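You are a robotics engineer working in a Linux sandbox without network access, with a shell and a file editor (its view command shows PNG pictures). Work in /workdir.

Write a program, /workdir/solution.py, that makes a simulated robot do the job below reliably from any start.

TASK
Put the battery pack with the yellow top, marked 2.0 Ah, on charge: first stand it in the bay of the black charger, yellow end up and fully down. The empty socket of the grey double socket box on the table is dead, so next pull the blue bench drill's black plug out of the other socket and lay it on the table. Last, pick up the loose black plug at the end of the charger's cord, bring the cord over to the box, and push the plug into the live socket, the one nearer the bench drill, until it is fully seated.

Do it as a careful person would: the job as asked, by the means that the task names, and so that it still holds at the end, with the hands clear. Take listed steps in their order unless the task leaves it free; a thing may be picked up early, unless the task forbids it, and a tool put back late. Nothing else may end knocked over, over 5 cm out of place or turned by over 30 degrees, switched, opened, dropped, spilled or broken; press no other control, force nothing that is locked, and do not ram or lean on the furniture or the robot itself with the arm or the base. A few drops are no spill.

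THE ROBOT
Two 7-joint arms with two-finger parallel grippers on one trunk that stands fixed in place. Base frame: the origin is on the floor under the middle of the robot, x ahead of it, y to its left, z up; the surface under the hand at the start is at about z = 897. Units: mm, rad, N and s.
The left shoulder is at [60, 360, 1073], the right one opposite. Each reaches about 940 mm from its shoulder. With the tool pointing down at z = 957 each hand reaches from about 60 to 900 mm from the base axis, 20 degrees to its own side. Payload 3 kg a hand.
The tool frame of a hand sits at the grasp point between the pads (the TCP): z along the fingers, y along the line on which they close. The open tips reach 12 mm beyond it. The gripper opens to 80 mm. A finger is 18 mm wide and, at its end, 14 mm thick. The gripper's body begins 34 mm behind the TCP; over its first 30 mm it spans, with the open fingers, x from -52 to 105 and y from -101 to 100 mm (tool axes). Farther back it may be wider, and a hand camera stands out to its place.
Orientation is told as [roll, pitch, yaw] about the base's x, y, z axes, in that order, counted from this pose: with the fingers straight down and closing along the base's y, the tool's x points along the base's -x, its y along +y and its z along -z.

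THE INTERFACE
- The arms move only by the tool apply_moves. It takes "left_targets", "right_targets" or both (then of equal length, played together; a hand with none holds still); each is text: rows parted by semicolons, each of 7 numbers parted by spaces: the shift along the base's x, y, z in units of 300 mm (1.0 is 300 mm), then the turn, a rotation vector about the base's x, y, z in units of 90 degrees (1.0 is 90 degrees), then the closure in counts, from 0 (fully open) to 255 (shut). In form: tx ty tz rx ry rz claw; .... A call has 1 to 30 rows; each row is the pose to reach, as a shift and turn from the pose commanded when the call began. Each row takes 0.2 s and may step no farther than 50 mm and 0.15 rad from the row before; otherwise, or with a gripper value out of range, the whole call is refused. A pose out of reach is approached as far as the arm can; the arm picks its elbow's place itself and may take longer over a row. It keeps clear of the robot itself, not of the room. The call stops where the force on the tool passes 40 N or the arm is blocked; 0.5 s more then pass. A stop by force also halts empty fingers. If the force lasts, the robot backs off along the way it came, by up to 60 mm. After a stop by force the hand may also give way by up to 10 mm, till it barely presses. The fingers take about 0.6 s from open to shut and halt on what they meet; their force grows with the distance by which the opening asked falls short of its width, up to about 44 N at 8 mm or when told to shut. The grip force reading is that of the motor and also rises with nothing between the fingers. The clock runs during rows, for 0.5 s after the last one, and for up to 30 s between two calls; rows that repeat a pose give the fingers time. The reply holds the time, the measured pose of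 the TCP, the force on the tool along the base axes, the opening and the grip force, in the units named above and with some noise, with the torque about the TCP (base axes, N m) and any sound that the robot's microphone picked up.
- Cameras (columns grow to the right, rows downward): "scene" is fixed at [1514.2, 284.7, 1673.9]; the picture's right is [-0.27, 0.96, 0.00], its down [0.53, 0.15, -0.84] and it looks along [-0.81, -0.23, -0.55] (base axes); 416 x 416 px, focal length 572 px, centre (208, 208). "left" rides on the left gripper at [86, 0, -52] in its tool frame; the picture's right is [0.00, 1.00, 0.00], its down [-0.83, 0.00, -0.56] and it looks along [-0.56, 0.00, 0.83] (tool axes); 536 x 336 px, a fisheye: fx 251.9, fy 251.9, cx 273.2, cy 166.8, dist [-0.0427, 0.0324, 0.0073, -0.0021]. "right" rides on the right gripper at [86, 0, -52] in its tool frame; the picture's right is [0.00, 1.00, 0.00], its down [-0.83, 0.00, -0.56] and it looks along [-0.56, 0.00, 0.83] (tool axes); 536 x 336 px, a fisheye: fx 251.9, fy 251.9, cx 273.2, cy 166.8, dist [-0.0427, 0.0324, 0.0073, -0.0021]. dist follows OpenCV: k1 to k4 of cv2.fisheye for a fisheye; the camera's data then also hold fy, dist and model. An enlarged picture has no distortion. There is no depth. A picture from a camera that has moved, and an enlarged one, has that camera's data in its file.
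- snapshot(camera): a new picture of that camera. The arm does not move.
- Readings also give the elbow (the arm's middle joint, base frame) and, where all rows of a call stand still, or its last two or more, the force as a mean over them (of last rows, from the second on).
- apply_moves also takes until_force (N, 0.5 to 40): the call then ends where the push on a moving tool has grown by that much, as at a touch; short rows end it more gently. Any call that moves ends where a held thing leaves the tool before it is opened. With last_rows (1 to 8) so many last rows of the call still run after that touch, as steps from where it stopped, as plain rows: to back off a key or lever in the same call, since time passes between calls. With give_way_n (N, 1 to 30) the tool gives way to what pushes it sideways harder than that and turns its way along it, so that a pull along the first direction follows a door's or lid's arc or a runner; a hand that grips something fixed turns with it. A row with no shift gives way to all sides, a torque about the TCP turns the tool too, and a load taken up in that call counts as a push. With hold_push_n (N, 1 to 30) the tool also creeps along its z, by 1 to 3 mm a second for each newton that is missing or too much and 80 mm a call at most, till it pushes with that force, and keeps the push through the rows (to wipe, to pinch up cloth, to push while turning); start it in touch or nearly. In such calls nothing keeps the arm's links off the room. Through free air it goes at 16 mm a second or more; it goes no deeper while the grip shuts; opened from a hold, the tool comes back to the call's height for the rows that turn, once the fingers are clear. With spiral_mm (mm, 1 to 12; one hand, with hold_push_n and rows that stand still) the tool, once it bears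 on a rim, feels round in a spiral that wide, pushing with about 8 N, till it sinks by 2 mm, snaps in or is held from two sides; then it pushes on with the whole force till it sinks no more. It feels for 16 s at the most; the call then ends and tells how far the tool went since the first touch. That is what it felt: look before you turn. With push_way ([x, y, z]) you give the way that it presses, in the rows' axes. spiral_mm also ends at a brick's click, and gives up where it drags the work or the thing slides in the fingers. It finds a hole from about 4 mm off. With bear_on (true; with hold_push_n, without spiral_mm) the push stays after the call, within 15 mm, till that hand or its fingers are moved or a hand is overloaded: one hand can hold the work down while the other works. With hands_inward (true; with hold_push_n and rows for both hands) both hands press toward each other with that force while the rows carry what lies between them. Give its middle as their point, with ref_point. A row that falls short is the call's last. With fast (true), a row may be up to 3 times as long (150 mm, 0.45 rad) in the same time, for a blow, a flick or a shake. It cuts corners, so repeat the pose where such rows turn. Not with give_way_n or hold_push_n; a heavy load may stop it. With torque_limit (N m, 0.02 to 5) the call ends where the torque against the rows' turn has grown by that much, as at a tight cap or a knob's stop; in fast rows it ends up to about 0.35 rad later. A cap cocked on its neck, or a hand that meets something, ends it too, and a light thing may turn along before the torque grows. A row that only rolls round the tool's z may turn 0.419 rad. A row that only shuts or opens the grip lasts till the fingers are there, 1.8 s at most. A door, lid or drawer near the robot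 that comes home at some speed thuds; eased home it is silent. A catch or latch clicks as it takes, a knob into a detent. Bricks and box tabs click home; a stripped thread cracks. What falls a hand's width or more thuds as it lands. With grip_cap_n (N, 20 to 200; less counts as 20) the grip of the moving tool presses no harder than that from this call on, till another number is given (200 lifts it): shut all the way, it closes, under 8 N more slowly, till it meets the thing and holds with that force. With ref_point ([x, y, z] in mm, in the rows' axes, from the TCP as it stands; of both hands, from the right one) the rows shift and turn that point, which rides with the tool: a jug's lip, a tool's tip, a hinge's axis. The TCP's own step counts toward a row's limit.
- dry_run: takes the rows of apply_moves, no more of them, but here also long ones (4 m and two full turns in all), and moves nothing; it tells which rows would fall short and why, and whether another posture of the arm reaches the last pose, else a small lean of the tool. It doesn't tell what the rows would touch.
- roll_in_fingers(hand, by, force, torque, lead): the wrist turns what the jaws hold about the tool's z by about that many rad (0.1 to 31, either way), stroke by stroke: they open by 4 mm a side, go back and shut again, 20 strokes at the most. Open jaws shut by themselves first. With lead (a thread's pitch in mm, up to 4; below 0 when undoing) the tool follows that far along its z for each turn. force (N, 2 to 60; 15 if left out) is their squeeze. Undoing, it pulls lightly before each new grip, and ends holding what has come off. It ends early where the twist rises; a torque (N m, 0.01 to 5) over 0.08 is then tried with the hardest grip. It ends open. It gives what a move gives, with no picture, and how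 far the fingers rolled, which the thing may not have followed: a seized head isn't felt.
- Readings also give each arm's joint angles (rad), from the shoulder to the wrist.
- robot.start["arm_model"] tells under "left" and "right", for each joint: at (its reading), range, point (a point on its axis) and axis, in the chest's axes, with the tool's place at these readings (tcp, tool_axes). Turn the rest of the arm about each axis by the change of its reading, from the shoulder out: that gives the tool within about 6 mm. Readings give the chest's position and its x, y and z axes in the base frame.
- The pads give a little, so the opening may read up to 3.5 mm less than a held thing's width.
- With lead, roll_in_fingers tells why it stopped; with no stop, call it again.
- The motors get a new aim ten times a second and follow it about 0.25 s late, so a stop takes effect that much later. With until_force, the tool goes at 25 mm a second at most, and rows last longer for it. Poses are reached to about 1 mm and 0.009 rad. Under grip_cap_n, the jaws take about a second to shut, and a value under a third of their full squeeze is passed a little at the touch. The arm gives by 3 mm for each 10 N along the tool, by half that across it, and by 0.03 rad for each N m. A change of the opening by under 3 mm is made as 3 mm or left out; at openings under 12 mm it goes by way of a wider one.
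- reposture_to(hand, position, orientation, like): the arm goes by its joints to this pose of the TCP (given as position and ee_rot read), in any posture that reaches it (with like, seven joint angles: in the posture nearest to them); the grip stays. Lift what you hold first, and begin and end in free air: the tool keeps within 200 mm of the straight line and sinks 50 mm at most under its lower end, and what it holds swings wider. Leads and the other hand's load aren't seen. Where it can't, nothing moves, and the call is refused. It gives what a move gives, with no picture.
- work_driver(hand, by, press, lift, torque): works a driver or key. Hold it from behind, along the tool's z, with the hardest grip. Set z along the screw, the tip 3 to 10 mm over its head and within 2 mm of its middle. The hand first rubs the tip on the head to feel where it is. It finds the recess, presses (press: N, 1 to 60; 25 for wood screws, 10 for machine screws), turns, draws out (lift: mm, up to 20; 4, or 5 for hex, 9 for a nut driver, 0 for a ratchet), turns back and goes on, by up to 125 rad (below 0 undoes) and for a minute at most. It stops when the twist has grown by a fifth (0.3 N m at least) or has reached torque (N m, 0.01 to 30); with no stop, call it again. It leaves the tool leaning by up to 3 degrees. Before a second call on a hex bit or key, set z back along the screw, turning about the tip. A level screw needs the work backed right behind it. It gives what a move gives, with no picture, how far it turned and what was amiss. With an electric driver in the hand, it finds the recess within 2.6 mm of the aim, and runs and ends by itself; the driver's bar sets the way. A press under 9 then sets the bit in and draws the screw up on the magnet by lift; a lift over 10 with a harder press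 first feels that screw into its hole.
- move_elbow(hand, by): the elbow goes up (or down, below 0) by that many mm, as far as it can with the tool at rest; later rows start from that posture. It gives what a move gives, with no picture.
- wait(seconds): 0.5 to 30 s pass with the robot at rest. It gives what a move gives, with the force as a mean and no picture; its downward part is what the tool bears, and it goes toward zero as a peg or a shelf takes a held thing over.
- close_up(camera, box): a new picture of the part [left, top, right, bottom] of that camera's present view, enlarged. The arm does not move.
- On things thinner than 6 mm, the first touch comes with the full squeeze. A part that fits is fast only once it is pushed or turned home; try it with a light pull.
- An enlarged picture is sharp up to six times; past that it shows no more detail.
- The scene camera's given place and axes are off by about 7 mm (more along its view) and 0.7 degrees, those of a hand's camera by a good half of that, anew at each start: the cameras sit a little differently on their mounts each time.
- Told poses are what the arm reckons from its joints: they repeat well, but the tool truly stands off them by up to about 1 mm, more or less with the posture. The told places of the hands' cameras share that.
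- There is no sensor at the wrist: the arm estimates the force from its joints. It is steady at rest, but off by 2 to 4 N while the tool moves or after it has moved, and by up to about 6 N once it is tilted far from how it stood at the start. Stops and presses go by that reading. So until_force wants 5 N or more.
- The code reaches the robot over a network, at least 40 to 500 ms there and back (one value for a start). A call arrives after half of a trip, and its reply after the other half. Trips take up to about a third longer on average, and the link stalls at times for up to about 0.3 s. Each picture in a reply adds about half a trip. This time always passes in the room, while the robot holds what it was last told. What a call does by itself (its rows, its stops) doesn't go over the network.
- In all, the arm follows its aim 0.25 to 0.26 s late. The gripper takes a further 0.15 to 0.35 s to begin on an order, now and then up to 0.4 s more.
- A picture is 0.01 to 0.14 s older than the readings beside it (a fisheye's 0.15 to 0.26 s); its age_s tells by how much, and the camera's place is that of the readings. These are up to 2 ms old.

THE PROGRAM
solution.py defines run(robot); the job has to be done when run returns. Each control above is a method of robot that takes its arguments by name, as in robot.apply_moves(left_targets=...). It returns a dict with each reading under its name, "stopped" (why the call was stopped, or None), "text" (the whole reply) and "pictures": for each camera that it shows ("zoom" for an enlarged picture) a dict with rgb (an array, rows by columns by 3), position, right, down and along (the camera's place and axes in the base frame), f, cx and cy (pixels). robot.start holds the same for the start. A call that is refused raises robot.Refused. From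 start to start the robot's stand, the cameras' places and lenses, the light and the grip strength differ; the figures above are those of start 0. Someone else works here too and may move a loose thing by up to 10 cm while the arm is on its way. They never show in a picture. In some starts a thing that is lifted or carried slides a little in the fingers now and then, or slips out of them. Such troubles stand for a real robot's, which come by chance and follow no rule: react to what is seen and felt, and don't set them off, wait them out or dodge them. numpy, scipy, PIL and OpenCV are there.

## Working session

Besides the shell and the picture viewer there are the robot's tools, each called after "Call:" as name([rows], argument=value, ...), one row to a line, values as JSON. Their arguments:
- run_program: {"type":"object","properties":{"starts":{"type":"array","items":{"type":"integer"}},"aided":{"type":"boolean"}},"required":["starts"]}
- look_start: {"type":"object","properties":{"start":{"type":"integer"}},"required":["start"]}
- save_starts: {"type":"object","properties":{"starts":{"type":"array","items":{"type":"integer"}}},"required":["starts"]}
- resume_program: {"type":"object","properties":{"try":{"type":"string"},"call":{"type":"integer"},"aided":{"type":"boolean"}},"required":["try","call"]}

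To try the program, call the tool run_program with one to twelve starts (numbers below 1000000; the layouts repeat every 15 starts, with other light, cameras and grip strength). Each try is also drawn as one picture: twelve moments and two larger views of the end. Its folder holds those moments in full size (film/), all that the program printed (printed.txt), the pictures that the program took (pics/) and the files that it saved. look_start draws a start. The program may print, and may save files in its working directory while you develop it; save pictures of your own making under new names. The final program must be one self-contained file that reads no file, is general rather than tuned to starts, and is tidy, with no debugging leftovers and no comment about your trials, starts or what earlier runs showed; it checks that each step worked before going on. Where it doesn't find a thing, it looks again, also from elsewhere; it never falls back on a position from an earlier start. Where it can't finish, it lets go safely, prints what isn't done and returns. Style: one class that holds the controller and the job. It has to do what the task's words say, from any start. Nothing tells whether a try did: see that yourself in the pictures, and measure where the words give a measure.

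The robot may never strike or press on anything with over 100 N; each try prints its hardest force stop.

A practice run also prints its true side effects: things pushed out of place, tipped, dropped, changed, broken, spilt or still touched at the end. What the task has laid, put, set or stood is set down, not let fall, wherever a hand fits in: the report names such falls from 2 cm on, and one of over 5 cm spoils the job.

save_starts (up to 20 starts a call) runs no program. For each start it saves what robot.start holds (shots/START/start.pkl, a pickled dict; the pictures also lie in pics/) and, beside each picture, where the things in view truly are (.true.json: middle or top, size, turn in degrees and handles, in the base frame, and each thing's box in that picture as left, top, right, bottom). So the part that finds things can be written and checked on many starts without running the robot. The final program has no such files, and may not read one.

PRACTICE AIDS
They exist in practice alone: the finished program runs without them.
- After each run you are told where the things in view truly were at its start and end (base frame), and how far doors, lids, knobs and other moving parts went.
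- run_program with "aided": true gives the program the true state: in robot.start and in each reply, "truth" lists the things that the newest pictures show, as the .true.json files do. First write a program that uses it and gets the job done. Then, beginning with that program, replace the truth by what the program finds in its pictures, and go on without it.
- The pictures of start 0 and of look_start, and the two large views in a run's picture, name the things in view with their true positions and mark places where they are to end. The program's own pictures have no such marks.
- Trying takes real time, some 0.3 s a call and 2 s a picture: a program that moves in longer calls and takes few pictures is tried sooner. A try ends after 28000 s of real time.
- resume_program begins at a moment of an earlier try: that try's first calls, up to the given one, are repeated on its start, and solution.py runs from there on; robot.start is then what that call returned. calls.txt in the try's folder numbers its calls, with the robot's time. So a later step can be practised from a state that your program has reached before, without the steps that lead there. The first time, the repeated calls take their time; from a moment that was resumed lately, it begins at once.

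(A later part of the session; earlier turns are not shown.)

View /workdir/view/a.png

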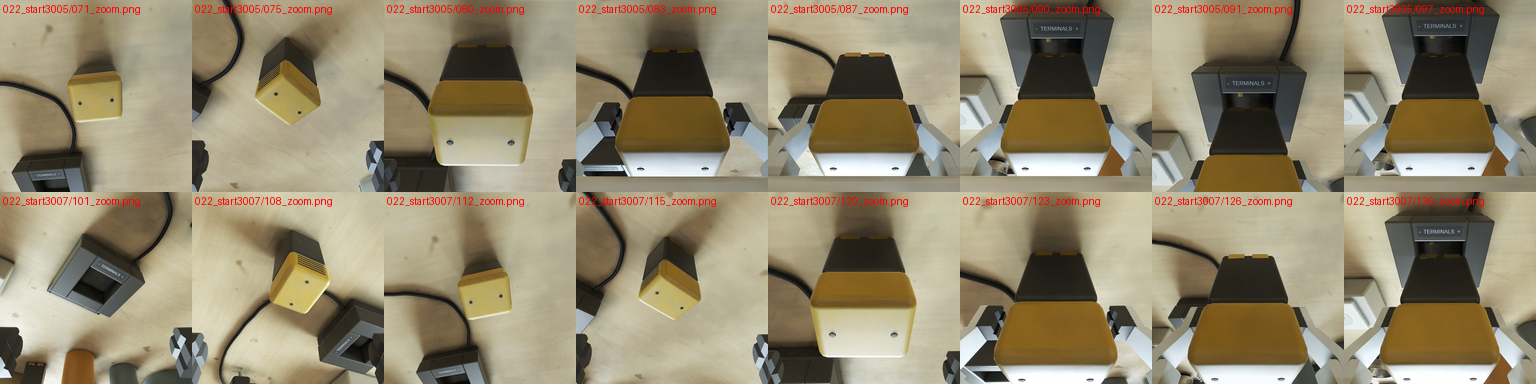

